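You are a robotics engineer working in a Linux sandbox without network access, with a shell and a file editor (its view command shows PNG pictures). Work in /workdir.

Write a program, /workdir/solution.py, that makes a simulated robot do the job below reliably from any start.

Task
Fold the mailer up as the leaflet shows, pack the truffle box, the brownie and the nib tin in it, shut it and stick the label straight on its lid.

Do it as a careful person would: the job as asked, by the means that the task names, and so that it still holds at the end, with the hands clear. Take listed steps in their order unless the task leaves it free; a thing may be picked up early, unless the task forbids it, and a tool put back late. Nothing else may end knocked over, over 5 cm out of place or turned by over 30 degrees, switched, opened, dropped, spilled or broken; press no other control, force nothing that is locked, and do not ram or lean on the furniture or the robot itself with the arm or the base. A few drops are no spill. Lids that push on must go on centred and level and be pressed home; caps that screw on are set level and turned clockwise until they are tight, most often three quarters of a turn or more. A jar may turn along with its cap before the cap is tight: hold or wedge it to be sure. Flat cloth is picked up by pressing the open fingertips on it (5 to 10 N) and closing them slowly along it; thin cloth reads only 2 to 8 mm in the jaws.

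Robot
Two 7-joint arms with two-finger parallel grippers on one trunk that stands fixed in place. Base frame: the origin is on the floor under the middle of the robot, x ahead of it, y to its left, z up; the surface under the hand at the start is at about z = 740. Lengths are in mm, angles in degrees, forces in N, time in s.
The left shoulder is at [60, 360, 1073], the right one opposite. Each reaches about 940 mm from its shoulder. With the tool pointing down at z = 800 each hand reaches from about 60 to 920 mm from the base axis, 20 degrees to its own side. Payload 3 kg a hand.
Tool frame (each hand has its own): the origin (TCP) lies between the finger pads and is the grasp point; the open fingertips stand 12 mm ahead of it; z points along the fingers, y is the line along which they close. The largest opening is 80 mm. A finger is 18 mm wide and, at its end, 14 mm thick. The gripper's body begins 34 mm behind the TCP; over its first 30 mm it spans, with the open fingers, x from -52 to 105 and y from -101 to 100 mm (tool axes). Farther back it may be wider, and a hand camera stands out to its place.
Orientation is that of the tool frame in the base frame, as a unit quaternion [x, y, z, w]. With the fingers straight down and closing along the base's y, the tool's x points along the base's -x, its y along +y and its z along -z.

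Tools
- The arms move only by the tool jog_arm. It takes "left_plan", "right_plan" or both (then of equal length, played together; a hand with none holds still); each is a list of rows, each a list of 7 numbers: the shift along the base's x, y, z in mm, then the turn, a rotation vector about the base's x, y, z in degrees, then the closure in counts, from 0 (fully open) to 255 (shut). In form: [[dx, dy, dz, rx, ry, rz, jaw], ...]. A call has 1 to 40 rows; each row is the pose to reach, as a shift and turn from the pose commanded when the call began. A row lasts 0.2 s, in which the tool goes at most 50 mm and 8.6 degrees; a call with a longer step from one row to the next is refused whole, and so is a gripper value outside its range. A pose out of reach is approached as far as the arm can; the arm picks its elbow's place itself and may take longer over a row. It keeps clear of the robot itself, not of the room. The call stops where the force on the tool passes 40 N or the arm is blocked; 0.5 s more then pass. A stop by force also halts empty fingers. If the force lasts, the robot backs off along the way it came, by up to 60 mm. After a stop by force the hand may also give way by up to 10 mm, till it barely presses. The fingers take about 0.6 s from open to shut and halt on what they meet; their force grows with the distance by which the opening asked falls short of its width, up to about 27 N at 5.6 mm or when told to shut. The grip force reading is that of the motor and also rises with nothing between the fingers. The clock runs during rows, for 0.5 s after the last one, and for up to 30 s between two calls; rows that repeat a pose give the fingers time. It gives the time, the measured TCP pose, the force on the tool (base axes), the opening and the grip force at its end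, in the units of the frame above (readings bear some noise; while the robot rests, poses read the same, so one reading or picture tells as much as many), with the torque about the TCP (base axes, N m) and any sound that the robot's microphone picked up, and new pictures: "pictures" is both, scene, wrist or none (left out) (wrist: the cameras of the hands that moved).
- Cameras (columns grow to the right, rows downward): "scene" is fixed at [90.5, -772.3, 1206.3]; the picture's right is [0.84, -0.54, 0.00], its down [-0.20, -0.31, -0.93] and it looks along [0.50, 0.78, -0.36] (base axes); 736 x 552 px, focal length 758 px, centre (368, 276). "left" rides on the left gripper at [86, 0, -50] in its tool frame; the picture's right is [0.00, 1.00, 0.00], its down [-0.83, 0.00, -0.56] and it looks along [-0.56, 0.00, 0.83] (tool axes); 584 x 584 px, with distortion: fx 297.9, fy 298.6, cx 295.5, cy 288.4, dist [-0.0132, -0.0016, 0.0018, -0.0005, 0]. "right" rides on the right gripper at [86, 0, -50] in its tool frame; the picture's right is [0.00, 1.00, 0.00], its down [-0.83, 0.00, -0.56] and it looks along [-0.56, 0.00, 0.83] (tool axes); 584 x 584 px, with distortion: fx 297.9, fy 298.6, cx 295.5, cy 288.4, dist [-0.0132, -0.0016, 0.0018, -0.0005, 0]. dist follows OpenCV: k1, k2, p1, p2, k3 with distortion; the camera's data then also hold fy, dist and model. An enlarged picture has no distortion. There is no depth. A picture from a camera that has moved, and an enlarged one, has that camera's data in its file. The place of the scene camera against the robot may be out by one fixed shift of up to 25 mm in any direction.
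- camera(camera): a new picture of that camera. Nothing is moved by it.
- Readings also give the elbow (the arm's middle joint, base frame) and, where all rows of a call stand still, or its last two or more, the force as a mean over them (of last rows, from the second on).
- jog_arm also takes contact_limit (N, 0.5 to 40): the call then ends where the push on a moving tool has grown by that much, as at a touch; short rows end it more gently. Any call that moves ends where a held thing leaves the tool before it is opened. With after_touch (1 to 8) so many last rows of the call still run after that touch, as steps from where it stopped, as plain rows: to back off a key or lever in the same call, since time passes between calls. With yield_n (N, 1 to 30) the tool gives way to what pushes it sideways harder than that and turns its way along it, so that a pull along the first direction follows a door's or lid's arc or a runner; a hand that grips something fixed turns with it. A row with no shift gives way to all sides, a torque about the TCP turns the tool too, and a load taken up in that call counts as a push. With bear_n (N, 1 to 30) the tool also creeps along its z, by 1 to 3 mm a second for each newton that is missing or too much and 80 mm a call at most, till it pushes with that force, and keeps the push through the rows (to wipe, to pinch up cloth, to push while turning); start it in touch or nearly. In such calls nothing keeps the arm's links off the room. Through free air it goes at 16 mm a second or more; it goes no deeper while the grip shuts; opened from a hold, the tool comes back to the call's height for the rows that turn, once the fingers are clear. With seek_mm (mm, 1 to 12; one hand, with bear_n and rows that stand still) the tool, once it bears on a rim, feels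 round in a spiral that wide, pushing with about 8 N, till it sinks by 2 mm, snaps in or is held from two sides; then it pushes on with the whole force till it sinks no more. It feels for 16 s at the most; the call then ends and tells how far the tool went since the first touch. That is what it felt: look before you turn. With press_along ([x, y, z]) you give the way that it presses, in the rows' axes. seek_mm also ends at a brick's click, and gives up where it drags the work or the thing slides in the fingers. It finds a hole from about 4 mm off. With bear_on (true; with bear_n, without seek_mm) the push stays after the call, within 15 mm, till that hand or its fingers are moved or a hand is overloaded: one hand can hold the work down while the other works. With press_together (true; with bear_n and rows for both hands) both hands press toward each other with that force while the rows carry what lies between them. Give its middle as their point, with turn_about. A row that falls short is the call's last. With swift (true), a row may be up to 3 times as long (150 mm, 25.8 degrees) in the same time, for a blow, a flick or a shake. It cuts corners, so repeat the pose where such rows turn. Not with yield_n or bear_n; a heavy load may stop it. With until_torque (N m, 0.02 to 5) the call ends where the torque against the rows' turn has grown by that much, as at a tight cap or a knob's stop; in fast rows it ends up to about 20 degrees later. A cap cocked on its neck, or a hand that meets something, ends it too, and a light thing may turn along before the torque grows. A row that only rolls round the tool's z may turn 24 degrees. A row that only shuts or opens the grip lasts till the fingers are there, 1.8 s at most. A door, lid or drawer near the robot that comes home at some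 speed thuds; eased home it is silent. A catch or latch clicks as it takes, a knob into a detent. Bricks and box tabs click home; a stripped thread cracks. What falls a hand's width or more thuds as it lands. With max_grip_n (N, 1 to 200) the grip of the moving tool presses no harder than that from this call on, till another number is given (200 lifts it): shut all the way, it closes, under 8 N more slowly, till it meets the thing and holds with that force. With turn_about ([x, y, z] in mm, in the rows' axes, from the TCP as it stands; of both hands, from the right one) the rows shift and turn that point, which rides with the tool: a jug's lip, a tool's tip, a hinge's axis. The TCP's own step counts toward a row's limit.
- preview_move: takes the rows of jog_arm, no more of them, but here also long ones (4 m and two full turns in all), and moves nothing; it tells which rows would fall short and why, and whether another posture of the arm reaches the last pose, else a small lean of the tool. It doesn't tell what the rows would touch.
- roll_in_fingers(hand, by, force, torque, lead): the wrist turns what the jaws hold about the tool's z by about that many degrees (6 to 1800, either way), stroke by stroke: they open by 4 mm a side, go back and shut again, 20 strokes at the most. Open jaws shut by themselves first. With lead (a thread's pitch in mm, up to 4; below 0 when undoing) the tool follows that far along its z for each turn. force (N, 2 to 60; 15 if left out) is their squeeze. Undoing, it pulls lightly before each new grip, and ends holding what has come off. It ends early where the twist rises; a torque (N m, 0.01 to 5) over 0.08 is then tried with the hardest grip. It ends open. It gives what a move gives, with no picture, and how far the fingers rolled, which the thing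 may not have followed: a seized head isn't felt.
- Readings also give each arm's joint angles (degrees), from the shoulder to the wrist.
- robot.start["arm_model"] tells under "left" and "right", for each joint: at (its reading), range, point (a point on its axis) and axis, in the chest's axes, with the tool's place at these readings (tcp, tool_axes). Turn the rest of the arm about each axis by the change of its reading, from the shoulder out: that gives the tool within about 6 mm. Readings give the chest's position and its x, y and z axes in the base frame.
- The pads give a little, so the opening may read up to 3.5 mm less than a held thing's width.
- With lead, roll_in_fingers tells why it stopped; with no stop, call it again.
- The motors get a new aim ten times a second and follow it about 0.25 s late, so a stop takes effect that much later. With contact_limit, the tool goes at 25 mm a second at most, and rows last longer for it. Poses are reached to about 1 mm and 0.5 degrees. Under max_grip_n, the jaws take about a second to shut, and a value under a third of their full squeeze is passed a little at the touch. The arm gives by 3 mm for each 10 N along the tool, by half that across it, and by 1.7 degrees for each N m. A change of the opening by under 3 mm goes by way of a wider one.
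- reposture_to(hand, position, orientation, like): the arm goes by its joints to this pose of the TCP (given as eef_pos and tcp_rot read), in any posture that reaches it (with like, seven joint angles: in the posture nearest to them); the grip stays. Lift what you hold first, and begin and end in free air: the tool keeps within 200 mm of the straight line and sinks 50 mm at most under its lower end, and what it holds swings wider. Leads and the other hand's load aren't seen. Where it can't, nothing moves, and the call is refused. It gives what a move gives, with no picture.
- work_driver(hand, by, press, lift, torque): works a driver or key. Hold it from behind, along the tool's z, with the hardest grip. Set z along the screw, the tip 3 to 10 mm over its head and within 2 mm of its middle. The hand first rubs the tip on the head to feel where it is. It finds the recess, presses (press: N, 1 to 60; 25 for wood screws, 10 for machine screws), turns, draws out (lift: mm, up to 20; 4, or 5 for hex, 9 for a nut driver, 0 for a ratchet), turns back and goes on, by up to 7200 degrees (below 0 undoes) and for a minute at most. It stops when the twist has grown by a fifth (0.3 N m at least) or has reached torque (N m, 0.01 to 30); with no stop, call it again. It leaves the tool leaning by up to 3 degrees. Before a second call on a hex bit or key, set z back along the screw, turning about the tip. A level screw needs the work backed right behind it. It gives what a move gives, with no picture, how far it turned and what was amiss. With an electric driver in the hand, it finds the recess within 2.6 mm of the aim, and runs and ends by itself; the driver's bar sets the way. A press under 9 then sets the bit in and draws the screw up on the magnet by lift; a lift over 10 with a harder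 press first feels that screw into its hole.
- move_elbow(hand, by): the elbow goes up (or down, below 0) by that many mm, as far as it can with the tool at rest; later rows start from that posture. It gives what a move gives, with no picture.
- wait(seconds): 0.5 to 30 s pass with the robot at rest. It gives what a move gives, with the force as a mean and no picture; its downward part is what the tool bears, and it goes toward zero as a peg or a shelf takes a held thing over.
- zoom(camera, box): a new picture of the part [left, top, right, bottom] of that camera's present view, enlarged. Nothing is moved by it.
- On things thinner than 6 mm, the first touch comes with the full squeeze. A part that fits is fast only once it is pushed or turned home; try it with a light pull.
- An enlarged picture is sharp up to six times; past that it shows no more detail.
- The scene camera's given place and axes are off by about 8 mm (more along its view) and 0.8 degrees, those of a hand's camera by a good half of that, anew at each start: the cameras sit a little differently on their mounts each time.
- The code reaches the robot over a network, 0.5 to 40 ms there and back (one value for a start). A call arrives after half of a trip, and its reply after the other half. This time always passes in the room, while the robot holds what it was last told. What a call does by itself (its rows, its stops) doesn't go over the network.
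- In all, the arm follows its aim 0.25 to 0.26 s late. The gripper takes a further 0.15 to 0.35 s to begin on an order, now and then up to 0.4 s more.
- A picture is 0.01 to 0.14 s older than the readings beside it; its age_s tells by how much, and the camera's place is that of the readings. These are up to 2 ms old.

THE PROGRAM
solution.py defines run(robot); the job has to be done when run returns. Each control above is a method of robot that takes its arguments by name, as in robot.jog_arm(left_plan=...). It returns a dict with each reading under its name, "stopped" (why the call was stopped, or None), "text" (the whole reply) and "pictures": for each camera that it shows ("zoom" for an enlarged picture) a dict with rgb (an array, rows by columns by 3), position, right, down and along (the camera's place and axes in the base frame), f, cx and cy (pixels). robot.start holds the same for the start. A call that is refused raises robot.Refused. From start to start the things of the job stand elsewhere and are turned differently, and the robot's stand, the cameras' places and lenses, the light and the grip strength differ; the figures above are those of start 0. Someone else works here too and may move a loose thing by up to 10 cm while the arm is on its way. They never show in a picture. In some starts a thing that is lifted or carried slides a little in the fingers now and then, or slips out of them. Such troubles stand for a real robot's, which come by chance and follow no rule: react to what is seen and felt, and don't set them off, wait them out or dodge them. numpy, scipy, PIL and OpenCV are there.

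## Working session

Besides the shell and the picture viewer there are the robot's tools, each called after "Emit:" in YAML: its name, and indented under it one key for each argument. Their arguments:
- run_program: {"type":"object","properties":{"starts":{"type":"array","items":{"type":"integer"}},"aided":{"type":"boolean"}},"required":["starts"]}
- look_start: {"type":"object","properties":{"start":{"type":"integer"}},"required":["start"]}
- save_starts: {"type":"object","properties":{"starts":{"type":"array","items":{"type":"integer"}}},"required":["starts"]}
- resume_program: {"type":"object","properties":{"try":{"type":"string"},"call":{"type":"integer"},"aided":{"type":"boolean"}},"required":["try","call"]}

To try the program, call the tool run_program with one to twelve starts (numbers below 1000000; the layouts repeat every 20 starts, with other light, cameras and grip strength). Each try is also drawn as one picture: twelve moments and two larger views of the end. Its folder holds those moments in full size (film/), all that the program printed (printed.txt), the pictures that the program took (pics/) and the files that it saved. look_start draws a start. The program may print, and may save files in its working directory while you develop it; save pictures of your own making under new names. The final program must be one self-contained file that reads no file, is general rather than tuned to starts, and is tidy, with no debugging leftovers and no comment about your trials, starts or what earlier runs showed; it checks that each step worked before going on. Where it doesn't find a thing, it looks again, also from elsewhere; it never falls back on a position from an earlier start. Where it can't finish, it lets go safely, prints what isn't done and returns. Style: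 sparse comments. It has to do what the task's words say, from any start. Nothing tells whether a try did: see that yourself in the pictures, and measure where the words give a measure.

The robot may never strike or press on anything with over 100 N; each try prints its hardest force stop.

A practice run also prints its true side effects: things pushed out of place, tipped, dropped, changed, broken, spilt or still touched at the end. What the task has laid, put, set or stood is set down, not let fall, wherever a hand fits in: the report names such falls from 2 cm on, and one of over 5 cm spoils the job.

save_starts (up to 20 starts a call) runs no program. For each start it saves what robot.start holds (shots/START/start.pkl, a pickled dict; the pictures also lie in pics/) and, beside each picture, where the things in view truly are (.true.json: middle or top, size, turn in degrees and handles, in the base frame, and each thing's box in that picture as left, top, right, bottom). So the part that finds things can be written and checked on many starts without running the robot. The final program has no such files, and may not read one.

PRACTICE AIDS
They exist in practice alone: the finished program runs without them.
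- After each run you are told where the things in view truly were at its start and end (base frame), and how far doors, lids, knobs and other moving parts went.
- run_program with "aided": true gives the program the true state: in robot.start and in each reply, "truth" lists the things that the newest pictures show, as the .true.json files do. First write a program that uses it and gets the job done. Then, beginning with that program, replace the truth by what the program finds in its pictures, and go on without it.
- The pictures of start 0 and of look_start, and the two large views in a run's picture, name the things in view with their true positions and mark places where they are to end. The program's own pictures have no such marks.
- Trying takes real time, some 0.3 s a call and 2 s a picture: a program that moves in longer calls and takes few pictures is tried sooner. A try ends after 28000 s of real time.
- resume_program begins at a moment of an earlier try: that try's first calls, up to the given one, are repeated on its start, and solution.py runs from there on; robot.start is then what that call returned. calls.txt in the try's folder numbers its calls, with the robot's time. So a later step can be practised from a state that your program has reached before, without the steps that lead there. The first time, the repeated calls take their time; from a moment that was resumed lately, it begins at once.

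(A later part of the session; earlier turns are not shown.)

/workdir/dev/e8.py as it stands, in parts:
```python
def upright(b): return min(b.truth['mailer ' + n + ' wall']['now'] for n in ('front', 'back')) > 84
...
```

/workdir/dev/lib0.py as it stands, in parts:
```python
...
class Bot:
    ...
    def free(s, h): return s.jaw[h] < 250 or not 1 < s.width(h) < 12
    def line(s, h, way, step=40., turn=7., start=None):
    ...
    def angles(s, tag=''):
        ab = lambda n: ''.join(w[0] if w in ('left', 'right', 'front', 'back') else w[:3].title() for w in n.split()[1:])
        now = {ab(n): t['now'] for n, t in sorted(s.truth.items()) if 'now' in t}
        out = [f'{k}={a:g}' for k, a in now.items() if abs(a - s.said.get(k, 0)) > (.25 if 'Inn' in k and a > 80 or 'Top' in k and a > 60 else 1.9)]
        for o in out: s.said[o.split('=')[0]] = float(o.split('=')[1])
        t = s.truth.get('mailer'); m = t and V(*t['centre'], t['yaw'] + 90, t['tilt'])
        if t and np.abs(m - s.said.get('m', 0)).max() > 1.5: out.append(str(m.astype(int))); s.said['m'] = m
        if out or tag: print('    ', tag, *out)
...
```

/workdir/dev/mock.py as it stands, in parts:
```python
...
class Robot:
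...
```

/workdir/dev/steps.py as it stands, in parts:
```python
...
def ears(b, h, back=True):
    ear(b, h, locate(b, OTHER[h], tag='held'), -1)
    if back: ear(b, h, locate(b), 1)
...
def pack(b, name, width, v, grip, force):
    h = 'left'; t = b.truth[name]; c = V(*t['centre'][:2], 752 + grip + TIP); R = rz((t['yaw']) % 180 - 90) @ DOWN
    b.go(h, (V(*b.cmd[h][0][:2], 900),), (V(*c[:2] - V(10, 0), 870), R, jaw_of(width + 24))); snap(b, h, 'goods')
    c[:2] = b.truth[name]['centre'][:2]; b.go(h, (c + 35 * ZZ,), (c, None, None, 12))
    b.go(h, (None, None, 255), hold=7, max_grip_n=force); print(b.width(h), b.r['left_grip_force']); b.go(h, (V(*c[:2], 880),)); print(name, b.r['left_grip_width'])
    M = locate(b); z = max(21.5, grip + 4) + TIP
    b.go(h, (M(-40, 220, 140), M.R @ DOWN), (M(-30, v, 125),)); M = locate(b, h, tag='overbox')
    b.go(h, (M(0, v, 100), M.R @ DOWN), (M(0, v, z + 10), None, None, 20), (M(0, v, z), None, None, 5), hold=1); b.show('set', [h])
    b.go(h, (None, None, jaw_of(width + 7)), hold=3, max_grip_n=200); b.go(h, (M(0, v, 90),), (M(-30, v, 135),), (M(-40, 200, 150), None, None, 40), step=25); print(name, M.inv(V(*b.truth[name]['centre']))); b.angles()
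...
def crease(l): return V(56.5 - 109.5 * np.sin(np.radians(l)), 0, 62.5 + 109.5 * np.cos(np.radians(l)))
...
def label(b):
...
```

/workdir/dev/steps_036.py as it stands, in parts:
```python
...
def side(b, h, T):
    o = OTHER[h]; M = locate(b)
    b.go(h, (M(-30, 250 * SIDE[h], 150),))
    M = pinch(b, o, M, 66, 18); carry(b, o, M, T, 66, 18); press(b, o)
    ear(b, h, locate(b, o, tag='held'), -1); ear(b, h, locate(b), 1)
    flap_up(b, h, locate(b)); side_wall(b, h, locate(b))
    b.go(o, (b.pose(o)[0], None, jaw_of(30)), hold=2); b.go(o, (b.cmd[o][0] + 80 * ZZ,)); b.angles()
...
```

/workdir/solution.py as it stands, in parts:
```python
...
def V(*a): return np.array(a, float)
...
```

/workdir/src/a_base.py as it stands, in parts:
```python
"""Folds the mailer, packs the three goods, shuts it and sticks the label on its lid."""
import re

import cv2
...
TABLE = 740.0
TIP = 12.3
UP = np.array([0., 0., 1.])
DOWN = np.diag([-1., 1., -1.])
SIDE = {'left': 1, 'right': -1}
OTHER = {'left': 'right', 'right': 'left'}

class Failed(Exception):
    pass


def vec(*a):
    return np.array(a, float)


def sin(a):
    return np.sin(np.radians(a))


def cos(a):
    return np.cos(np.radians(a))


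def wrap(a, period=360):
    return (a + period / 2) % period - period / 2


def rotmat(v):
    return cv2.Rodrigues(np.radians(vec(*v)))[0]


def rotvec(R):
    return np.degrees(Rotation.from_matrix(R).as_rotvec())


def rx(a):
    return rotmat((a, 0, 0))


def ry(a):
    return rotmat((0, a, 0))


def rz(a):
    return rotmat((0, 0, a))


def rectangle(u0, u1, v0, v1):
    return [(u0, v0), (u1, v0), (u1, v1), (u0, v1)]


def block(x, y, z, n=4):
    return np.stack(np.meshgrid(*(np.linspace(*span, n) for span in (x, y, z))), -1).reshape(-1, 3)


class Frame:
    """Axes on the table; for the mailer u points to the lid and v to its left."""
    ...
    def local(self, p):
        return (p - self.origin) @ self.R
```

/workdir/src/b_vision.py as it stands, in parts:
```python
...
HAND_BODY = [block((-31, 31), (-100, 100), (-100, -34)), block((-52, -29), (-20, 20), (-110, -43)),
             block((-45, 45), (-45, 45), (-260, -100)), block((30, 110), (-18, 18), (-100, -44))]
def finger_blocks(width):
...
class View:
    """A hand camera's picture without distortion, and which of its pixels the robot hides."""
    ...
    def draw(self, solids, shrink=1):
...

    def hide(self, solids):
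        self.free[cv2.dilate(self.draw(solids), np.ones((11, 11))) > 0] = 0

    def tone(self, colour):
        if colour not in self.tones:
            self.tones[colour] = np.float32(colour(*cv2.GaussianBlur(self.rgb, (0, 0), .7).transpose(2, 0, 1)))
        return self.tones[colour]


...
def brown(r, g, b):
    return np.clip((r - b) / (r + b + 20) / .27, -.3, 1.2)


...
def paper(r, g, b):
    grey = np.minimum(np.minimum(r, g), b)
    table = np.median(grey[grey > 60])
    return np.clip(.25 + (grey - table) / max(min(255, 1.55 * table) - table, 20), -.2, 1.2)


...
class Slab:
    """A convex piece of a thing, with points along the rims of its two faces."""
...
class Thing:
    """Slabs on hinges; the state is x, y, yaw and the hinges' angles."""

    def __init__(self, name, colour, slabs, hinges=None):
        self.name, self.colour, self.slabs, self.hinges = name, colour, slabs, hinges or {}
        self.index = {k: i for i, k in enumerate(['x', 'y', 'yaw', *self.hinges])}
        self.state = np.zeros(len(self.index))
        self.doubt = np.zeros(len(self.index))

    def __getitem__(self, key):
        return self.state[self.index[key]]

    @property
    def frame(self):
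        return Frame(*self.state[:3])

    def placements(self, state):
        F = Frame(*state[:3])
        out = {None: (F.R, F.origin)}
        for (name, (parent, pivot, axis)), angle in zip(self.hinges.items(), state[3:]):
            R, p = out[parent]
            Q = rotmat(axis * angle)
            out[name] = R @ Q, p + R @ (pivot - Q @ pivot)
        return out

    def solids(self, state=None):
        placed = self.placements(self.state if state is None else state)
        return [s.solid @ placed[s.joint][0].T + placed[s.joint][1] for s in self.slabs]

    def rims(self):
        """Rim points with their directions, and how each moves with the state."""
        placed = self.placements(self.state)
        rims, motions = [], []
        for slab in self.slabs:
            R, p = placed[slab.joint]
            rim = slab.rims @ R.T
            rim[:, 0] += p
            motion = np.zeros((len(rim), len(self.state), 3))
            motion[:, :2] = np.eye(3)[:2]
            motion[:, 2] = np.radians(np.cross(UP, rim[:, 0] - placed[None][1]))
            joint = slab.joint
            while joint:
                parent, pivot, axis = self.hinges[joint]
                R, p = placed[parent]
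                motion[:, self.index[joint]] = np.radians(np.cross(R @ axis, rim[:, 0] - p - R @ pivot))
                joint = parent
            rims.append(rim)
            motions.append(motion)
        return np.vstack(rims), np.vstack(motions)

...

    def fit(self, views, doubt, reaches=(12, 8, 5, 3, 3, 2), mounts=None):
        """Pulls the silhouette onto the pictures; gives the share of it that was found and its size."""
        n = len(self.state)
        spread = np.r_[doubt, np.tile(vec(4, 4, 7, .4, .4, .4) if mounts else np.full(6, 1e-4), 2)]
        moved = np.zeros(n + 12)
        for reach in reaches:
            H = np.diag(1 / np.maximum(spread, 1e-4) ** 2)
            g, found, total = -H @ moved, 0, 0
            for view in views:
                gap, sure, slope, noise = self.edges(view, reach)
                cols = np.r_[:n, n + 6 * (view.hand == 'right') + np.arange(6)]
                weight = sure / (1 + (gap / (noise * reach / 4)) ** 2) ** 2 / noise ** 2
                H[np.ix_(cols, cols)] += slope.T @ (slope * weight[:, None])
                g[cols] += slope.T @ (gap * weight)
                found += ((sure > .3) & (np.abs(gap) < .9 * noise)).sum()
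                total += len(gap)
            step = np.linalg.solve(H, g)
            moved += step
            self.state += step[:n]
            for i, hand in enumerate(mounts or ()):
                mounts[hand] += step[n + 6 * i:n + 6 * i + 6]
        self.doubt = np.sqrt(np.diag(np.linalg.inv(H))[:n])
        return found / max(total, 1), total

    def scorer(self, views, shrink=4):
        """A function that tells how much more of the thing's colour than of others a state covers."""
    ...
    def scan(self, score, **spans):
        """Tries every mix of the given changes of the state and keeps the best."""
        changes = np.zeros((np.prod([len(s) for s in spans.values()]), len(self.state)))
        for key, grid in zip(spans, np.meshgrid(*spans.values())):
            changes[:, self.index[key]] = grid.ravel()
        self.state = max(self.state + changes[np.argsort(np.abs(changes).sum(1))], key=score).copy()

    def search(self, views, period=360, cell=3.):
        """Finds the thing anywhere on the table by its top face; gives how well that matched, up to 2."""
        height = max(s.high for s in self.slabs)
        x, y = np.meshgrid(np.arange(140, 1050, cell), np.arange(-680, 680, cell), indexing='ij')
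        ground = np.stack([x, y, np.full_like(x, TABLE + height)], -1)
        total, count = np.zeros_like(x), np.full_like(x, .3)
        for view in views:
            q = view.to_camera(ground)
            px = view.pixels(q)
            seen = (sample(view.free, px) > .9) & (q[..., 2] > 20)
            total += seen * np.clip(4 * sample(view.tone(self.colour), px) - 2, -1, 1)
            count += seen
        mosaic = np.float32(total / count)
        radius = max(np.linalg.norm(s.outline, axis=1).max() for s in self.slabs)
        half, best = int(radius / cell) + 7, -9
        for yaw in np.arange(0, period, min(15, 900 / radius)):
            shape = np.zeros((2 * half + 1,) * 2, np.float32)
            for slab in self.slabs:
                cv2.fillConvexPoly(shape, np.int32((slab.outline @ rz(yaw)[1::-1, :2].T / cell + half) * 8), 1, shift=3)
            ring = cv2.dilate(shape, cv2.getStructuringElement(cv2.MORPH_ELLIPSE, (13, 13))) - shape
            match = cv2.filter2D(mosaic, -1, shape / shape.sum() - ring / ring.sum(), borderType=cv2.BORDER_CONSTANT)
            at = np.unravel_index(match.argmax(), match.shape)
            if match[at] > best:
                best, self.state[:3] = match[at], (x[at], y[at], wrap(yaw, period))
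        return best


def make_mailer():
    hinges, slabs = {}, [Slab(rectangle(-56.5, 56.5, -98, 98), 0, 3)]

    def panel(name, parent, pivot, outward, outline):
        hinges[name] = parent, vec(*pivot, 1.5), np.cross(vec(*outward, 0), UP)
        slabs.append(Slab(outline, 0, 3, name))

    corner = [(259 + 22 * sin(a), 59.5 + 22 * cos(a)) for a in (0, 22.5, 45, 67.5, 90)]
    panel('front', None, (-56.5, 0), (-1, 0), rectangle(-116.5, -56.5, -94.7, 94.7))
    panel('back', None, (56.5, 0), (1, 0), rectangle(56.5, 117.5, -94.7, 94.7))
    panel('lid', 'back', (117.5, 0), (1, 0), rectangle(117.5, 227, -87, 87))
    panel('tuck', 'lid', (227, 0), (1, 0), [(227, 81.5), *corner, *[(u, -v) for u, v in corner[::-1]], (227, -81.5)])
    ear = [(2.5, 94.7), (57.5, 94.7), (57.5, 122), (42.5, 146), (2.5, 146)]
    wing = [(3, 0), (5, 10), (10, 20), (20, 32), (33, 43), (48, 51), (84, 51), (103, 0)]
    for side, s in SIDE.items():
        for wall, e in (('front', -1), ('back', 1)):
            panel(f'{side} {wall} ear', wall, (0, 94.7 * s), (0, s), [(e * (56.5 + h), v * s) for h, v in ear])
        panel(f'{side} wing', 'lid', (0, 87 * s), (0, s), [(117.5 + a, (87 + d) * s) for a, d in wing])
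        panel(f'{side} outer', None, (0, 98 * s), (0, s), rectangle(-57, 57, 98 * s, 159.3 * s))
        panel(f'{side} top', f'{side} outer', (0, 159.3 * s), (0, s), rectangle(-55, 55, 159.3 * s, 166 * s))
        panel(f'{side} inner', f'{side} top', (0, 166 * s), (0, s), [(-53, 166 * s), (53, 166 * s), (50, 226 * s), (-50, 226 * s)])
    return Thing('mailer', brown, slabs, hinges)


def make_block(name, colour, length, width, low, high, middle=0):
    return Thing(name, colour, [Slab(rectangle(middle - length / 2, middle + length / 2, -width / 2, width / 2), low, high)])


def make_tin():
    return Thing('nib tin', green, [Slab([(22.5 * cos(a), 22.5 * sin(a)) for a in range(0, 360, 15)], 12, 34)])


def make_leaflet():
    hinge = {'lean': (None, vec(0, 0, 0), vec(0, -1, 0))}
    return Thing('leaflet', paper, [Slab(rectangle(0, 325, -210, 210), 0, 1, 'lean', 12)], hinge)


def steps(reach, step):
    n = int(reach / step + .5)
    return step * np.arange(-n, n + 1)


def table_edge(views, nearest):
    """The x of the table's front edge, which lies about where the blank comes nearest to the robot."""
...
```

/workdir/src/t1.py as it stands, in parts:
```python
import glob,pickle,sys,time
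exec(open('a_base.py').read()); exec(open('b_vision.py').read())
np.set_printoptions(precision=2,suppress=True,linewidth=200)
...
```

View /tmp/m.png

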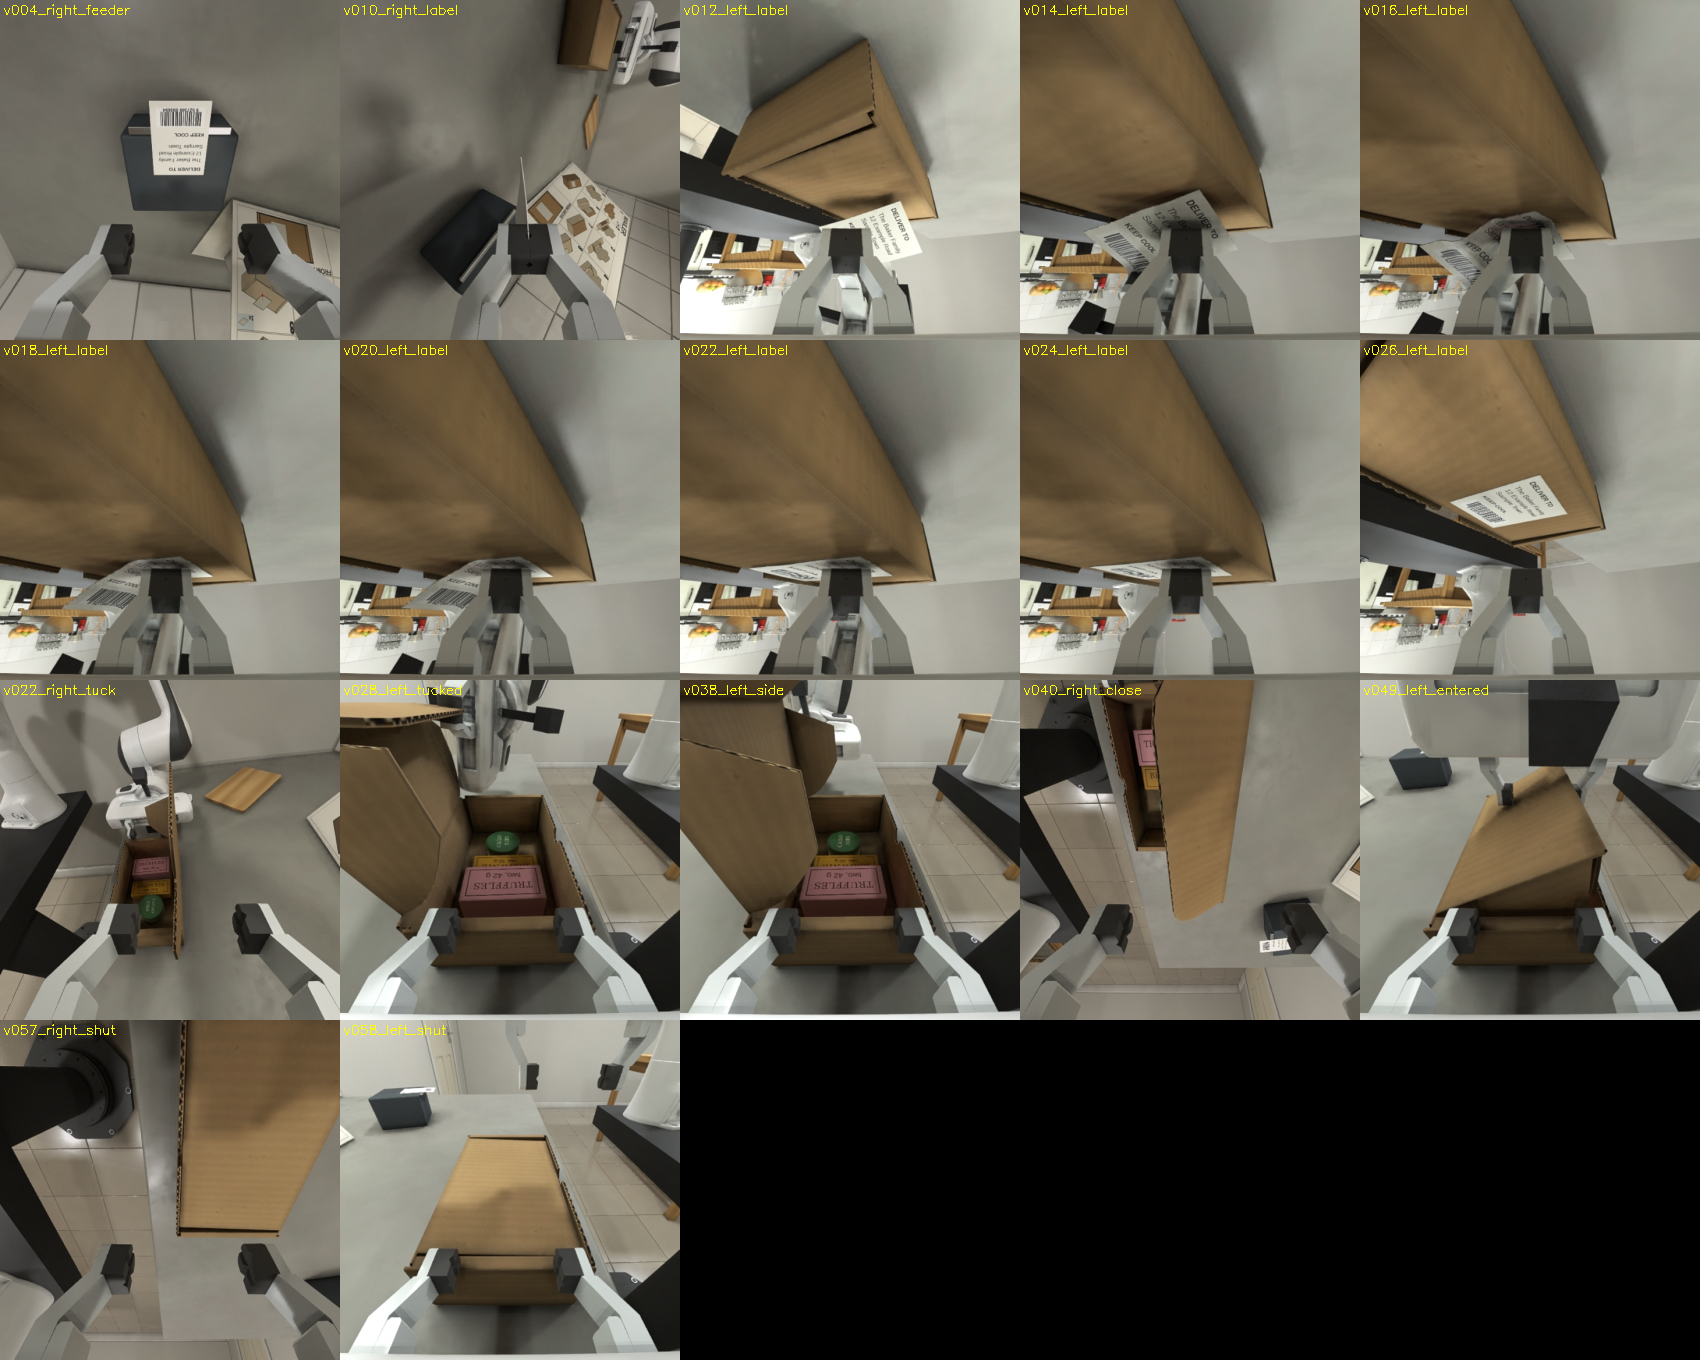

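```bash
cd /workdir/src; python3 - <<'E'
s=open('b_vision.py').read()
s=s.replace('''    """Slabs on hinges; the state is x, y, yaw and the hinges' angles."""''','''    """Slabs on hinges. The state is x, y, yaw, z and the hinges' angles; slack is how far each may be off."""''')
s=s.replace("['x', 'y', 'yaw', *self.hinges]","['x', 'y', 'yaw', 'z', *self.hinges]")
s=s.replace("        self.doubt = np.zeros(len(self.index))\n","        self.slack = np.zeros(len(self.index))\n        self.doubt = np.zeros(len(self.index))\n")
s=s.replace('''    @property
    def frame''','''    def expect(self, key, value, slack):
        self.state[self.index[key]], self.slack[self.index[key]] = value, slack

    @property
    def frame''')
s=s.replace("out = {None: (F.R, F.origin)}","out = {None: (F.R, F.origin + state[3] * UP)}").replace("self.hinges.items(), state[3:]","self.hinges.items(), state[4:]")
s=s.replace("motion[:, :2] = np.eye(3)[:2]","motion[:, [0, 1, 3]] = np.eye(3)")
s=s.replace("def fit(self, views, doubt, reaches","def fit(self, views, reaches").replace("spread = np.r_[doubt,","spread = np.r_[self.slack,")
s=s.replace("np.full_like(x, TABLE + height)","np.full_like(x, TABLE + height + self['z'])")
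s=s.replace('''    def hide(self, solids):
        self.free[cv2.dilate(self.draw(solids), np.ones((11, 11))) > 0] = 0
''','''    def hide(self, solids):
        self.free = self.free * (1 - cv2.dilate(self.draw(solids), np.ones((11, 11))))

    def without(self, *things):
        view = copy.copy(self)
        view.hide([solid for thing in things for solid in thing.solids()])
        return view
''')
s=s.replace("return np.clip(.25 + (grey - table) / max(min(255, 1.55 * table) - table, 20), -.2, 1.2)","return np.clip(np.maximum(.2 + (grey - table) / max(min(255, 1.55 * table) - table, 20), brown(r, g, b) - .25), -.2, 1.2)")
s=s.replace('''def make_block(name, colour, length, width, low, high, middle=0):
    return Thing(name, colour, [Slab(rectangle(middle - length / 2, middle + length / 2, -width / 2, width / 2), low, high)])


def make_tin():
    return Thing('nib tin', green, [Slab([(22.5 * cos(a), 22.5 * sin(a)) for a in range(0, 360, 15)], 12, 34)])
''','''def make_block(name, colour, length, width, height, z=0):
    outline = rectangle(-length / 2, length / 2, -width / 2, width / 2)
    if length == width:
        outline = [(width / 2 * cos(a), width / 2 * sin(a)) for a in range(0, 360, 15)]
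    hinge = {'tilt': (None, vec(0, 0, height / 2), vec(0, 1, 0))}
    thing = Thing(name, colour, [Slab(outline, 0, height, 'tilt')], hinge)
    thing.expect('z', z, 0)
    thing.slack[:3] = 10, 10, 10 * (length != width)
    return thing
''')
s=s.replace('''    return Thing('leaflet', paper, [Slab(rectangle(0, 325, -210, 210), 0, 1, 'lean', 12)], hinge)''','''    thing = Thing('leaflet', paper, [Slab(rectangle(0, 315, -210, 210), 0, 1, 'lean', 12)], hinge)
    thing.expect('lean', 57.5, 2)
    thing.slack[:3] = 20, 20, 10
    return thing''')
s=s.replace("    return Thing('mailer', brown, slabs, hinges)","    thing = Thing('mailer', brown, slabs, hinges)\n    thing.slack[:3] = 20, 20, 10\n    return thing")
s=s.replace("ear = [(2.5, 94.7), (57.5, 94.7), (57.5, 122)","ear = [(2.8, 94.7), (58.3, 94.7), (56.5, 122)").replace("(2.5, 146)]","(2.8, 146)]")
open('b_vision.py','w').write(s)
s=open('a_base.py').read().replace("import re\n","import copy\nimport re\n")
s=s.replace('''class Failed(Exception):
    pass
''','''class Failed(Exception):
    """A step did not work."""
''')
open('a_base.py','w').write(s)
E
cat > c_arms.py <<'E'


# ---------------------------------------------------------------- moving

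def split(R, hand):
    """A tool's lean (a rotation vector) and its roll, the roll within that wrist's range."""
    axis = np.cross(-UP, R[:, 2])
    size = np.linalg.norm(axis)
    lean = axis / max(size, 1e-9) * np.degrees(np.arctan2(size, -R[2, 2]))
    Q, s = rotmat(lean).T @ R @ DOWN, SIDE[hand]
    return np.r_[lean, s * (wrap(s * np.degrees(np.arctan2(Q[1, 0], Q[0, 0])) + 65) - 65)]


def join(angles):
    return rotmat(angles[:3]) @ rz(angles[3]) @ DOWN


def sideways(hand, lean, camera_out=False):
    """Jaws closing along the box's depth, the hand leaning to its own side."""
    s = SIDE[hand]
    return rx(-lean * s) @ rz((-90 if camera_out else 90) * s) @ DOWN


def tip_at(p, R):
    return p - TIP * R[:, 2]


def tip_corners(R, width=0.):
    return np.array([R @ vec(x, y * (width / 2 + 14), TIP) for x in (-8.8, 8.8) for y in (-1, 1)])


def over_table(p, R, width, gap):
    return vec(p[0], p[1], TABLE + gap - tip_corners(R, width)[:, 2].min())


class Arms:
    """Turns ways of (position, orientation, opening, step) into rows; None keeps a value."""

    def __init__(self, robot):
        self.robot, self.readings = robot, robot.start
        self.aim = {h: self.pose(h) for h in SIDE}
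        self.opening = {h: 80. for h in SIDE}
        self.trust = {h: 1 for h in SIDE}
        self.mounts = {h: np.zeros(6) for h in SIDE}
        self.pressing, self.clicks = {}, 0

    def pose(self, hand):
        return vec(*self.readings[hand + '_eef_pos']), Rotation.from_quat(self.readings[hand + '_tcp_rot']).as_matrix()

    def force(self, hand):
        return vec(*self.readings[hand + '_contact_force'])

    def width(self, hand):
        return self.readings[hand + '_grip_width']

    def sync(self, hand):
        self.aim[hand] = self.pose(hand)[0], self.aim[hand][1]

    def call(self, name, **arguments):
        reply = getattr(self.robot, name)(**arguments)
        if 'left_eef_pos' in reply:
            self.readings = reply
        self.clicks += sum(line.count('click') for line in reply['text'].split('\n') if 'heard' in line)
        return reply

    def view(self, hand):
        return View(self.call('camera', camera=hand)['pictures'][hand], hand, self.readings, self.mounts[hand])

    def rows(self, hand, way, step=40., turn=7.):
        (p0, R0), w0, out = self.aim[hand], self.opening[hand], []
        for point in way:
            p, R, w, pace = (old if new is None else new for new, old in zip((*point, None, None, None), (p0, R0, w0, step)))
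            begin = split(R0, hand)
            change = split(R, hand) - begin
            n = max(1, int(np.ceil(max(np.linalg.norm(p - p0) / pace, np.linalg.norm(change) * 1.15 / turn) - 1e-6)))
            out += [(p0 + (p - p0) * k / n, join(begin + change * k / n), w) for k in range(1, n + 1)]
            p0, R0, w0 = p, R, w
        return out

    def go(self, hand, *way, **options):
        return self.both({hand: way}, **options)

    def both(self, ways, step=40., turn=7., rest=0, **options):
        paths = {h: self.rows(h, way, step, turn) for h, way in ways.items()}
        return self.play({h: rows + rows[-1:] * rest for h, rows in paths.items()}, **options)

    def play(self, paths, retries=2, **options):
        """Gives False where a pressing or touching move was stopped; any other stop is a failure."""
        n = max(map(len, paths.values()))
        paths = {h: rows + rows[-1:] * (n - len(rows)) for h, rows in paths.items()}
        feeling = 'bear_n' in options or 'contact_limit' in options
        for first in range(0, n, 40):
            plans = {}
            for h, rows in paths.items():
                p0, R0 = self.aim[h]
                self.pressing.pop(h, None)
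                plans[h + '_plan'] = [[*map(float, p - p0), *map(float, rotvec(R @ R0.T)), round(255 * (1 - w / 80))]
                                      for p, R, w in rows[first:first + 40]]
            stop = self.call('jog_arm', **plans, **options)['stopped']
            for h, rows in paths.items():
                p, R, self.opening[h] = rows[min(first + 39, n - 1)]
                if stop:
                    self.aim[h], self.trust[h] = self.pose(h), 1
                else:
                    self.arrive(h, p, R, 'bear_n' in options)
            if not stop:
                continue
            holder = next((h for h in self.pressing if f'({h} hand)' in stop), None)
            for h in self.pressing:
                self.arrive(h, None, self.aim[h][1], True)
            if retries and (holder or not re.search('force|blocked|contact|touch', stop)):
                if holder:
                    self.press(holder, self.pressing[holder])
                row = re.search(r'row (\d+)', stop)
                k = min(first + (int(row[1]) - 1 if row else 0), n - 1)
                return self.play({h: self.rows(h, [rows[k]]) + rows[k + 1:] for h, rows in paths.items()}, retries - 1, **options)
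            if feeling and 'blocked' not in stop:
                return False
            raise Failed(stop)
        for h in paths:
            if not feeling and SIDE[h] * self.readings[h + '_elbow'][1] > (460 if h == 'left' else 560):
                self.call('move_elbow', hand=h, by=120)
        return True

    def arrive(self, hand, p, R, borne):
        """Keeps track of the pose that the robot holds as its aim, from which the next rows count."""
        (q, Q), force = self.pose(hand), self.force(hand)
        if borne:
            self.aim[hand], self.trust[hand] = (q - .42 * force[2] * (force[2] > 2) * UP, R), 0
            return
        self.aim[hand], gap = (p, R), np.linalg.norm(q - p)
        pinching = self.opening[hand] < 2 and 1 < self.width(hand) < 12
        if gap > 9 or np.linalg.norm(rotvec(Q @ R.T)) > 5:
            if np.linalg.norm(force) < 4:
                self.aim[hand], self.trust[hand] = (q, Q), 1
            if gap > 25:
                raise Failed(f'the {hand} hand fell short')
        elif np.linalg.norm(force) < 2.5 and self.trust[hand] < 4 and q[2] > TABLE + 50 and not pinching:
            self.trust[hand] += 1
            self.aim[hand] = p + (q - p) / self.trust[hand], R

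    def shift(self, hand, by, width=None, **options):
        return self.go(hand, (self.aim[hand][0] + by, None, width), **options)

    def settle(self, hand, p):
        for _ in range(3):
            error = p - self.pose(hand)[0]
            if abs(error[2]) < .3 and np.linalg.norm(error) < 1.2:
                break
            self.sync(hand)
            self.go(hand, (p,), rest=1)
        self.sync(hand)

    def bear(self, hand, force, rows, along=-UP, **options):
        return self.go(hand, (None,), rest=rows - 1, bear_n=force, press_along=list(map(float, along)), **options)

    def press(self, hand, force):
        self.bear(hand, 4.5, 5)
        if force > 14:
            self.bear(hand, 11, 2)
        self.bear(hand, force, 4)
        self.pressing[hand] = force

    def hold_down(self, hand, p, R, width=80.):
        q = over_table(p, R, width, 3)
        self.go(hand, (q + 40 * UP, R, width), (q + 4 * UP, None, None, 20))
        self.press(hand, 19.5)

    def holding(self, hand):
        return hand in self.pressing and self.force(hand)[2] > 12

    def let_go(self, hand, up=50):
        self.go(hand, (self.pose(hand)[0] + up * UP,), step=25, rest=1)
E
cat > d_room.py <<'E'


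# ---------------------------------------------------------------- the table and what is on it

SHOULDER = {h: vec(60, 360 * s) for h, s in SIDE.items()}
STATIONS = [(400, 300, 30), (590, 170, 42), (520, 430, 48)]
HAND_POINTS = np.vstack([block((-20, 20), (-100, 100), (-60, -36), 5), *HAND_BODY, *finger_blocks(40)])


class Job(Arms):
    def __init__(self, robot):
        super().__init__(robot)
        self.box, self.leaflet = make_mailer(), make_leaflet()
        self.board = make_block('board', brown, 260, 140, 12)
        self.label = make_block('label', white, 80, 56, .5, 74.5)
        self.feeder = make_block('feeder', dark, 118, 120, 75)
        self.goods = [make_block('brownie', yellow, 78, 34, 18, 12), make_block('truffle box', pink, 76, 40, 36, 12),
                      make_block('nib tin', green, 45, 45, 22, 12)]
        self.edge, self.done = None, set()

    def views_from(self, place):
        self.both({h: [(*place(h, s), 80)] for h, s in SIDE.items()}, rest=1)
        return [self.view(h) for h in SIDE]

    def station(self, x, y, pitch):
        return self.views_from(lambda h, s: (vec(x, y * s, 1070), ry(pitch) @ DOWN))

    def find(self, thing, views, *hidden, period=180, share=.4):
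        """Searches the whole table, with more pictures from elsewhere if need be."""
        for place in [None, *STATIONS]:
            views = views + self.station(*place) if place else views
            clear = [v.without(*hidden) for v in views]
            if thing.search(clear, period) > .6 and thing.fit(clear)[0] > share:
                return
        raise Failed(f'the {thing.name} was not found')

    def look(self, *hands, slack=6., rough=False):
        """Brings the mailer's place and hinge angles up to date; gives its frame."""
        box = self.box
        views = [self.view(h).without(self.board) for h in hands]
        before, score = box.state.copy(), box.scorer(views)
        loose = {k: box.slack[i] for k, i in box.index.items() if k in box.hinges and box.slack[i] >= 10}
        for reach in (24 * rough, 120):
            box.state, box.slack[:3] = before.copy(), (slack, slack, slack / 2.5) if not reach else (12, 12, 5)
            if reach > 24:
                box.scan(score, x=steps(reach, 20), y=steps(reach, 20), yaw=steps(24, 12))
            if reach:
                box.scan(score, x=steps(24, 8), y=steps(24, 8), yaw=steps(8, 4))
            for k, width in [*loose.items()] * 2:
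                box.scan(score, **{k: before[box.index[k]] - box[k] + steps(2.5 * width, 4)})
            share, size = box.fit(views)
            if share > .45 and size > 40:
                box.slack = np.minimum(box.slack, np.maximum(box.doubt, 3))
                return box.frame
        box.state = before
        raise Failed('the mailer is not seen as expected')

    def room(self):
        """A function that gives how far points are, sideways, from anything that reaches up to them."""
        cell, levels = 4., vec(0, 16, 40, 54, 81, 120, 170, 230)
        sheet = self.leaflet.solids()[0]
        things = [self.board, self.feeder, *(g for g in self.goods if g.name not in self.done)]
        maps = []
        for level in levels:
            taken = np.zeros((300, 400), np.uint8)
            for solid in [sheet[sheet[:, 2] > TABLE + level - 20], *(t.solids()[0] for t in things)]:
                if solid[:, 2].max() > TABLE + level - 4:
                    cv2.fillConvexPoly(taken, cv2.convexHull(np.int32(solid[:, 1::-1] / cell + (200.5, .5))), 1)
            maps.append(cell * (cv2.distanceTransform(1 - taken, cv2.DIST_L2, 5) - cv2.distanceTransform(taken, cv2.DIST_L2, 5)))
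        maps = np.array(maps)

        def gaps(points, poses):
            c, s = cos(poses[:, 2:]), sin(poses[:, 2:])
            x, y = poses[:, :1] + c * points[:, 0] - s * points[:, 1], poses[:, 1:2] + s * points[:, 0] + c * points[:, 1]
            level = np.maximum(np.searchsorted(levels, points[:, 2], 'right') - 1, 0)
            return maps[level, np.clip(np.int32(x / cell + .5), 0, 299), np.clip(np.int32(y / cell + 200.5), 0, 399)].min(1)
        return gaps

    def footprint(self):
        state = self.box.state.copy()
        state[:3] = 0
        return np.vstack(self.box.solids(state))[::2] - TABLE * UP

    def best_place(self, tools, near, favourite):
        """Where the mailer leaves room for these tool poses and keeps the points `near` off the shoulders."""
        points = np.vstack([self.footprint(), *(HAND_POINTS @ R.T + vec(*p) for p, R in tools)])
        points = points[points[:, 2] < 230]
        points = points[np.unique(np.int32(points // (16, 16, 14)), axis=0, return_index=True)[1]]
        poses = np.stack(np.meshgrid(np.arange(self.edge + 72, 640, 12), steps(216, 12), steps(20, 5)), -1).reshape(-1, 3)
        cost = (((poses - favourite) / (45, 90, 7)) ** 2).sum(1)
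        cost += (np.maximum(26 - self.room()(points, poses), 0) / 4) ** 2
        cost += (np.maximum(self.edge + 66 - poses[:, 0] + 56 * cos(poses[:, 2]) - 56 + 75 * np.abs(sin(poses[:, 2])), 0) / 3) ** 2
        for hand, u, v, least in near:
            c, s = cos(poses[:, 2]), sin(poses[:, 2])
            spot = poses[:, :2] + np.c_[c * u - s * v, s * u + c * v]
            cost += (np.maximum(least - np.linalg.norm(spot - SHOULDER[hand], axis=1), 0) / 8) ** 2
        return Frame(*poses[cost.argmin()])


def survey(b):
    box = b.box
    for _ in range(3):
        views = b.station(470, 170, 52)
        b.find(box, views, period=360, share=0)
        C = box.frame(50, 0, 0)
        views += b.station(min(C[0] + 100, 600), 340, 36)
        views += b.views_from(lambda h, s: (C + vec(-20, 190 * s, 230), rz(-70 * s) @ ry(10) @ DOWN))
        views += b.views_from(lambda h, s: (C + vec(0, 190 * s, 200), rz(-10 * s) @ sideways(h, 55)))
        box.search(views)
        for mount in b.mounts.values():
            mount[:] = 0
        if box.fit(views, (14, 12, 8, 6, 4, 3, 3, 2, 2), b.mounts)[0] > .75:
            break
    else:
        raise Failed('the flat mailer was not found')
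    b.edge = table_edge([v.without(box) for v in views], np.vstack(box.solids())[:, 0].min())
    for thing in [*b.goods, b.board]:
        b.find(thing, views, box, share=.25)
    find_leaflet(b, views)
    b.find(b.label, views, b.leaflet)
    place_feeder(b, views)


def find_leaflet(b, views):
    leaflet = b.leaflet
    for place in [None, *STATIONS]:
        views = views + b.station(*place) if place else views
        clear = [v.without(b.box, b.board) for v in views]
        leaflet.state[:3] = b.edge + 490, 0, 0
        score = leaflet.scorer(clear, 8)
        leaflet.scan(score, x=steps(120, 30), y=steps(250, 50), yaw=steps(20, 10))
        leaflet.scan(score, x=steps(24, 8), y=steps(45, 15), yaw=steps(8, 4))
        if leaflet.fit(clear, (20, 12, 8, 5, 3, 3))[0] > .4:
            return
    raise Failed('the leaflet was not found')


def place_feeder(b, views):
    """The feeder lies under the label's trailing end; the label's u is turned to point that way."""
    L = b.label.frame
    options = [vec(*L(43 * s, 0, 0)[:2], wrap(L.yaw + 90 - 90 * s), 0, 0) for s in (1, -1)]
    b.feeder.state = max(options, key=b.feeder.scorer([v.without(b.label) for v in views]))
    b.label.state[2] = b.feeder['yaw']
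E
```

```text
(no output)
```

```bash
cd /workdir/src; python3 - <<'E'
s=open('d_room.py').read()
s=s.replace("def room(self):","def room(self, goods=True):").replace("*(g for g in self.goods if g.name not in self.done)]","*self.goods * goods]")
s=s.replace("def best_place(self, tools, near, favourite):","def best_place(self, tools, apart, favourite, goods=True):").replace("keeps the points `near` off the shoulders.","keeps its points (u, v) apart from given spots.").replace("self.room()(points, poses)","self.room(goods)(points, poses)")
s=s.replace('''        cost += (np.maximum(self.edge + 66 - poses[:, 0] + 56 * cos(poses[:, 2]) - 56 + 75 * np.abs(sin(poses[:, 2])), 0) / 3) ** 2
        for hand, u, v, least in near:
            c, s = cos(poses[:, 2]), sin(poses[:, 2])
            spot = poses[:, :2] + np.c_[c * u - s * v, s * u + c * v]
            cost += (np.maximum(least - np.linalg.norm(spot - SHOULDER[hand], axis=1), 0) / 8) ** 2
''','''        c, s = cos(poses[:, 2]), sin(poses[:, 2])
        cost += (np.maximum(self.edge + 72 + 80 * np.abs(s) - poses[:, 0], 0) / 3) ** 2
        for u, v, spot, least in apart:
            point = poses[:, :2] + np.c_[c * u - s * v, s * u + c * v]
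            cost += (np.maximum(least - np.linalg.norm(point - spot, axis=1), 0) / 8) ** 2
''')
open('d_room.py','w').write(s)
E
cat > e_fold.py <<'E'


# ---------------------------------------------------------------- folding

class Crease:
    """A panel that lies along `outward` when flat and rises about a line through `point`."""

    def __init__(self, point, outward):
        self.point, self.outward = point, outward

    def along(self, angle):
        return self.outward * cos(angle) + UP * sin(angle)

    def at(self, angle, radius):
        return self.point + radius * self.along(angle)

    def push(self, angle, radius, R, width=0.):
        """The tool's place with its fingertips against the panel's outer face."""
        normal, corners = self.along(angle + 90), tip_corners(R, width) - TIP * R[:, 2]
        return tip_at(self.at(angle, radius) - normal * (1.5 + (corners @ normal).max()), R)


def side_view(hand, M, v=215, z=150):
    return M(0, v * SIDE[hand], z), M.R @ sideways(hand, 55)


def between(first, last, step):
    return np.linspace(first, last, int(np.ceil(abs(last - first) / step)) + 1)


def square_up(b):
    """Slides the flat mailer to where both hands can work on it."""
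    tools = [((33, 0, 18), ry(48) @ DOWN), ((235, -110, 15), rz(-10) @ sideways('right', 22)),
             ((233, -142, 70), sideways('right', 42)), ((225, -92, 50), sideways('right', 42)),
             ((0, 200, 15), sideways('left', 0, True))]
    goal = b.best_place(tools, [(0, 200, SHOULDER['left'], 365), (-125, 0, SHOULDER['right'], 390)], (490, -10, 3))
    for stroke in range(8):
        M = b.box.frame
        slack = 1 + stroke / 4
        if np.linalg.norm(M.origin - goal.origin) < 9 * slack and abs(wrap(M.yaw - goal.yaw)) < 3 * slack:
            return
        slide(b, drag_path(b, M, goal))
    raise Failed('the mailer does not slide into place')


def drag_path(b, M, goal):
    """The poses of the next stroke, along a bow that keeps clear of the other things."""
    gaps, points, t = b.room(), b.footprint(), np.linspace(0, 1, 25)[:, None]

    def path(turn, bow, t):
        yaw = M.yaw + turn * t
        middle = M(50, 0, 0)[:2] * (1 - t) + goal(50, 0, 0)[:2] * t + 4 * t * (1 - t) * bow
        return np.c_[middle - 50 * np.c_[cos(yaw), sin(yaw)], yaw]

    def cost(option):
        poses = path(*option, t)
        overhang = np.maximum(b.edge + 135 - poses[:, 0] - 50 * cos(poses[:, 2]), 0)
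        return ((np.maximum(14 - gaps(points, poses), 0) ** 2 + overhang ** 2 / 4).mean()
                + (option[1] ** 2).sum() / 900 + abs(option[0]) / 4)

    turn = wrap(goal.yaw - M.yaw)
    turn, bow = min(((a, vec(x, y)) for a in (turn, turn - 360 * np.sign(turn))
                     for x in steps(105, 15) for y in steps(105, 15)), key=cost)
    return path(turn, bow, t / np.ceil(abs(turn) / 64 + 1e-6))


def slide(b, poses):
    frames = [Frame(*pose) for pose in poses]
    middle, gaps = frames[len(frames) // 2], b.room()
    lean = {h: middle.R.T @ ry(12) @ rx(-14 * s) @ DOWN for h, s in SIDE.items()}
    spots = [vec(u, v * s, 0) for s in (1, -1) for u, v in
             ((87, 122), (-85, 105), (-85, 30), (170, 30), (170, 100), (0, 110), (0, 180), (140, 60), (87, 50))]

    def cost(hand, spot):
        x = np.array([F(*spot)[0] for F in frames])
        gap = gaps(HAND_POINTS @ lean[hand].T + spot + 15 * UP, poses).min()
        return max(20 - gap, 0) + max(max(b.edge + 25, 310) - x.min(), 0) + max(x.max() - 690, 0)

    costs = {h: [cost(h, spot) for spot in spots] for h in SIDE}
    pairs = [(costs['left'][i] + costs['right'][k] + np.linalg.norm(p + q - (90, 0, 0)) / 20
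              - 60 * (middle.R @ (p - q))[1] / np.linalg.norm(p - q), i, k)
             for i, p in enumerate(spots) for k, q in enumerate(spots) if 235 < np.linalg.norm(p - q) < 310]
    spot = {h: spots[i] for h, i in zip(SIDE, min(pairs)[1:])}

    def at(hand, F, gap):
        R = F.R @ lean[hand]
        return over_table(tip_at(F(*spot[hand]), R), R, 0, gap), R, 0

    b.both({h: [at(h, frames[0], 160)] for h in SIDE}, rest=1)
    if np.linalg.norm(b.look(*SIDE).origin - frames[0].origin) > 15:
        return
    b.both({h: [at(h, frames[0], 60), (*at(h, frames[0], 6), 25)] for h in SIDE})
    b.both({h: [(None,)] for h in SIDE}, rest=4, bear_n=7.5, press_along=[0, 0, -1])
    sunk = {h: b.aim[h][0][2] - at(h, frames[0], 0)[0][2] for h in SIDE}
    length = max(sum(np.linalg.norm(F(*spot[h]) - G(*spot[h])) for F, G in zip(frames, frames[1:])) for h in SIDE)
    order = np.linspace(0, len(poses) - 1, int(length / 11) + 3)[1:]
    track = [Frame(*(np.interp(k, range(len(poses)), column) for column in poses.T)) for k in order]
    b.box.state[:3] = poses[-1]
    b.play({h: [at(h, F, sunk[h]) for F in track + track[-1:]] for h in SIDE})
    b.both({h: [(*at(h, frames[-1], 40), 20), at(h, frames[-1], 160)] for h in SIDE}, rest=1)
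    b.look(*SIDE, rough=True)


def lift_front(b, M):
    """Both fingertips push on the front edge and climb in turn, each while the other holds it up."""
    hand, inward, opening = 'right', M.R[:, 0], 39
    half = opening / 2 + 14

    def pose(origin, u1, z1, u2, z2, lean=0):
        R = M.R @ rz(-np.degrees((u1 - u2) / 2 / half)) @ rx(np.degrees((z1 - z2) / 2 / half)) @ ry(-lean) @ DOWN
        return origin + inward * (u1 + u2) / 2 + UP * (z1 + z2) / 2 - R @ vec(-8.8, 0, TIP), R, opening

    def level(angle, lean):
        return (60 * (1 - cos(angle)) + 7 * sin(lean), 60 * sin(angle) - 7) * 2 + (lean,)

    last = (0, 0, -3.5, 0)
    p, R, _ = pose(M(-121.5, 0, .4), *last)
    b.go(hand, (p + 30 * UP, R, opening), (p + 2.5 * UP, None, None, 15))
    b.settle(hand, p)
    if not b.bear(hand, 4, 6, inward) or (b.pose(hand)[0] - p) @ inward > 13 or not b.bear(hand, 8, 2, inward):
        return False
    for rows in ([(0, 3.5, -3, 0), (.4, 7, -3, 0), (.4, 7, .4, 0), (-3, 7, .4, 0)], [(-1.5, 7, 1.6, 7), level(20, 6)],
                 [level(26, 13), level(32, 20)], [level(40, 24), level(48, 28)], [level(56, 28), level(64, 28)]):
        origin, last = b.aim[hand][0] - pose(0, *last)[0], rows[-1]
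        if not b.play({hand: [pose(origin, *row) for row in rows + rows[-1:]]},
                      bear_n=8 if last[1] < 42 else 6, press_along=list(inward)):
            return False
        if last[1] < 42 and np.linalg.norm(b.force(hand)) < 1.8:
            return False
    return True


def fold_front(b):
    box, M = b.box, b.box.frame
    b.both({'left': [(M(60, 150, 150), M.R @ ry(30) @ DOWN, 80)], 'right': [(M(-120, -130, 150), M.R @ DOWN, 39)]})
    b.both({'left': [(M(33, 0, 110), M.R @ ry(48) @ DOWN)], 'right': [(M(-145, 0, 90),)]}, rest=1)
    M = b.look(*SIDE)
    for _ in range(6):
        if not b.holding('left'):
            b.hold_down('left', M(33, 0, 0), M.R @ ry(48) @ DOWN)
        M = b.look('right')
        wall, R = Crease(M(-56.5, 0, 1.5), -M.R[:, 0]), M.R @ ry(-28) @ DOWN
        if box['front'] > 25:
            b.go('right', (M(-145, 0, 40), R, 39), (wall.push(box['front'] - 12, 55, R, 39),), step=15)
            break
        lifted = lift_front(b, M)
        if not lifted:
            b.go('right', (b.pose('right')[0] + M.R @ vec(-15, 0, 15),), (M(-145, 0, 90), M.R @ DOWN), rest=1)
        box.expect('front', 52 if lifted else 10, 14)
        M = b.look(*SIDE)
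        if lifted and box['front'] > 35:
            break
        b.go('right', (M(-145, 0, 90), M.R @ DOWN), rest=1)
    else:
        raise Failed('the front wall does not come up')
    wall, R = Crease(M(-56.5, 0, 1.5), -M.R[:, 0]), M.R @ ry(-28) @ DOWN
    box.expect('front', 74, 16)
    b.go('right', *[(wall.push(a, np.interp(a, [70, 94], [55, 48]), R, 39), R)
                    for a in between(min(box['front'] + 15, 70), 140, 8)], rest=10)
    b.go('right', *[(wall.push(a, 48, R, 39),) for a in between(126, 62, 16)],
         (M(-125, 0, 62),), (M(-135, 0, 90),), (M(-110, -140, 150), M.R @ DOWN))
    b.let_go('left', 60)


def lift_edge(b, crease, R, stages, angle=0, gap=5., height=.6):
    """Friction on the right fingertips carries the lid's edge up along its arc."""
    hand, inward, radius = 'right', -crease.outward, 159
    corners = tip_corners(R)
    low = corners[corners[:, 2] < corners[:, 2].min() + .5]
    low = low[low @ inward > (low @ inward).max() - .5].mean(0)
    p = crease.at(0, radius + gap) - low
    p[2] = TABLE + height - low[2]
    b.go(hand, (p + 30 * UP, R, 0), (p + 2.5 * UP, None, None, 15))
    b.settle(hand, p)
    if not b.bear(hand, 4, 6, inward) or (b.pose(hand)[0] - p) @ inward > gap + 8:
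        return False
    if stages[0][1] > 7 and not b.bear(hand, 7.5, 2, inward):
        return False
    for goal, push in stages:
        p, rise = b.aim[hand][0], crease.at(goal, radius) - crease.at(angle, radius)
        if not b.play({hand: [(p + rise * k, R, 0) for k in (.5, 1, 1)]},
                      bear_n=push, press_along=list(-crease.along((goal + angle) / 2))):
            return False
        angle, out = goal, crease.along(goal)
        if b.force(hand) @ out < push / 2 and (p + rise - b.pose(hand)[0]) @ out > 7:
            return False
    return True


def raise_lid(b):
    box, M, hand = b.box, b.box.frame, 'right'
    tool = rz(-10) @ sideways(hand, 22)
    b.both({hand: [(M(-40, -240, 200), None, 0), (M(150, -200, 170), M.R @ tool)],
            'left': [(M(-12, 35, 120), M.R @ ry(-12) @ DOWN, 80)]}, rest=1)
    M = b.look(*SIDE)
    if box['front'] < 60:
        fold_front(b)
        raise Failed('the front wall did not stay up')
    for _ in range(5):
        if box['back'] + box['lid'] > 24:
            return
        if not b.holding('left'):
            b.hold_down('left', M(-12, 35, 0), M.R @ ry(-12) @ DOWN)
        back, R = Crease(M(56.5, -105, 1.5), M.R[:, 0]), M.R @ tool
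        lifted = lift_edge(b, back, R, [(4, 8), (9, 8), (15, 7), (22, 6), (29, 5), (35, 5)])
        b.go(hand, (b.aim[hand][0] + 15 * UP * (not lifted),), (M(245, -112, 70),), step=15)
        lifted = lifted and lift_edge(b, back, R, [(12, 5), (22, 5), (34, 4), (46, 4), (58, 4)], 6, 7, 2)
        if lifted:
            offset = b.aim[hand][0] - back.at(58, 159)
            arc = [(offset + back.at(a, 159) - UP * np.interp(a, [70, 90], [0, 6]),) for a in range(22, 93, 7)]
            b.go(hand, *arc[6:], rest=1)
            b.go(hand, *arc[-2::-1], (M(225, -125, 75),))
        b.go(hand, (b.aim[hand][0] + M.R @ vec(5, -15, 20),), (M(170, -200, 170),), rest=1)
        box.expect('back', 35 if lifted else 8, 14)
        for hinge in ('lid', 'right wing'):
            box.expect(hinge, 0, 3)
        M = b.look(hand)
    raise Failed('the lid does not come up')


def fold_back(b):
    """Takes the back wall far past upright, so that it springs back to about upright."""
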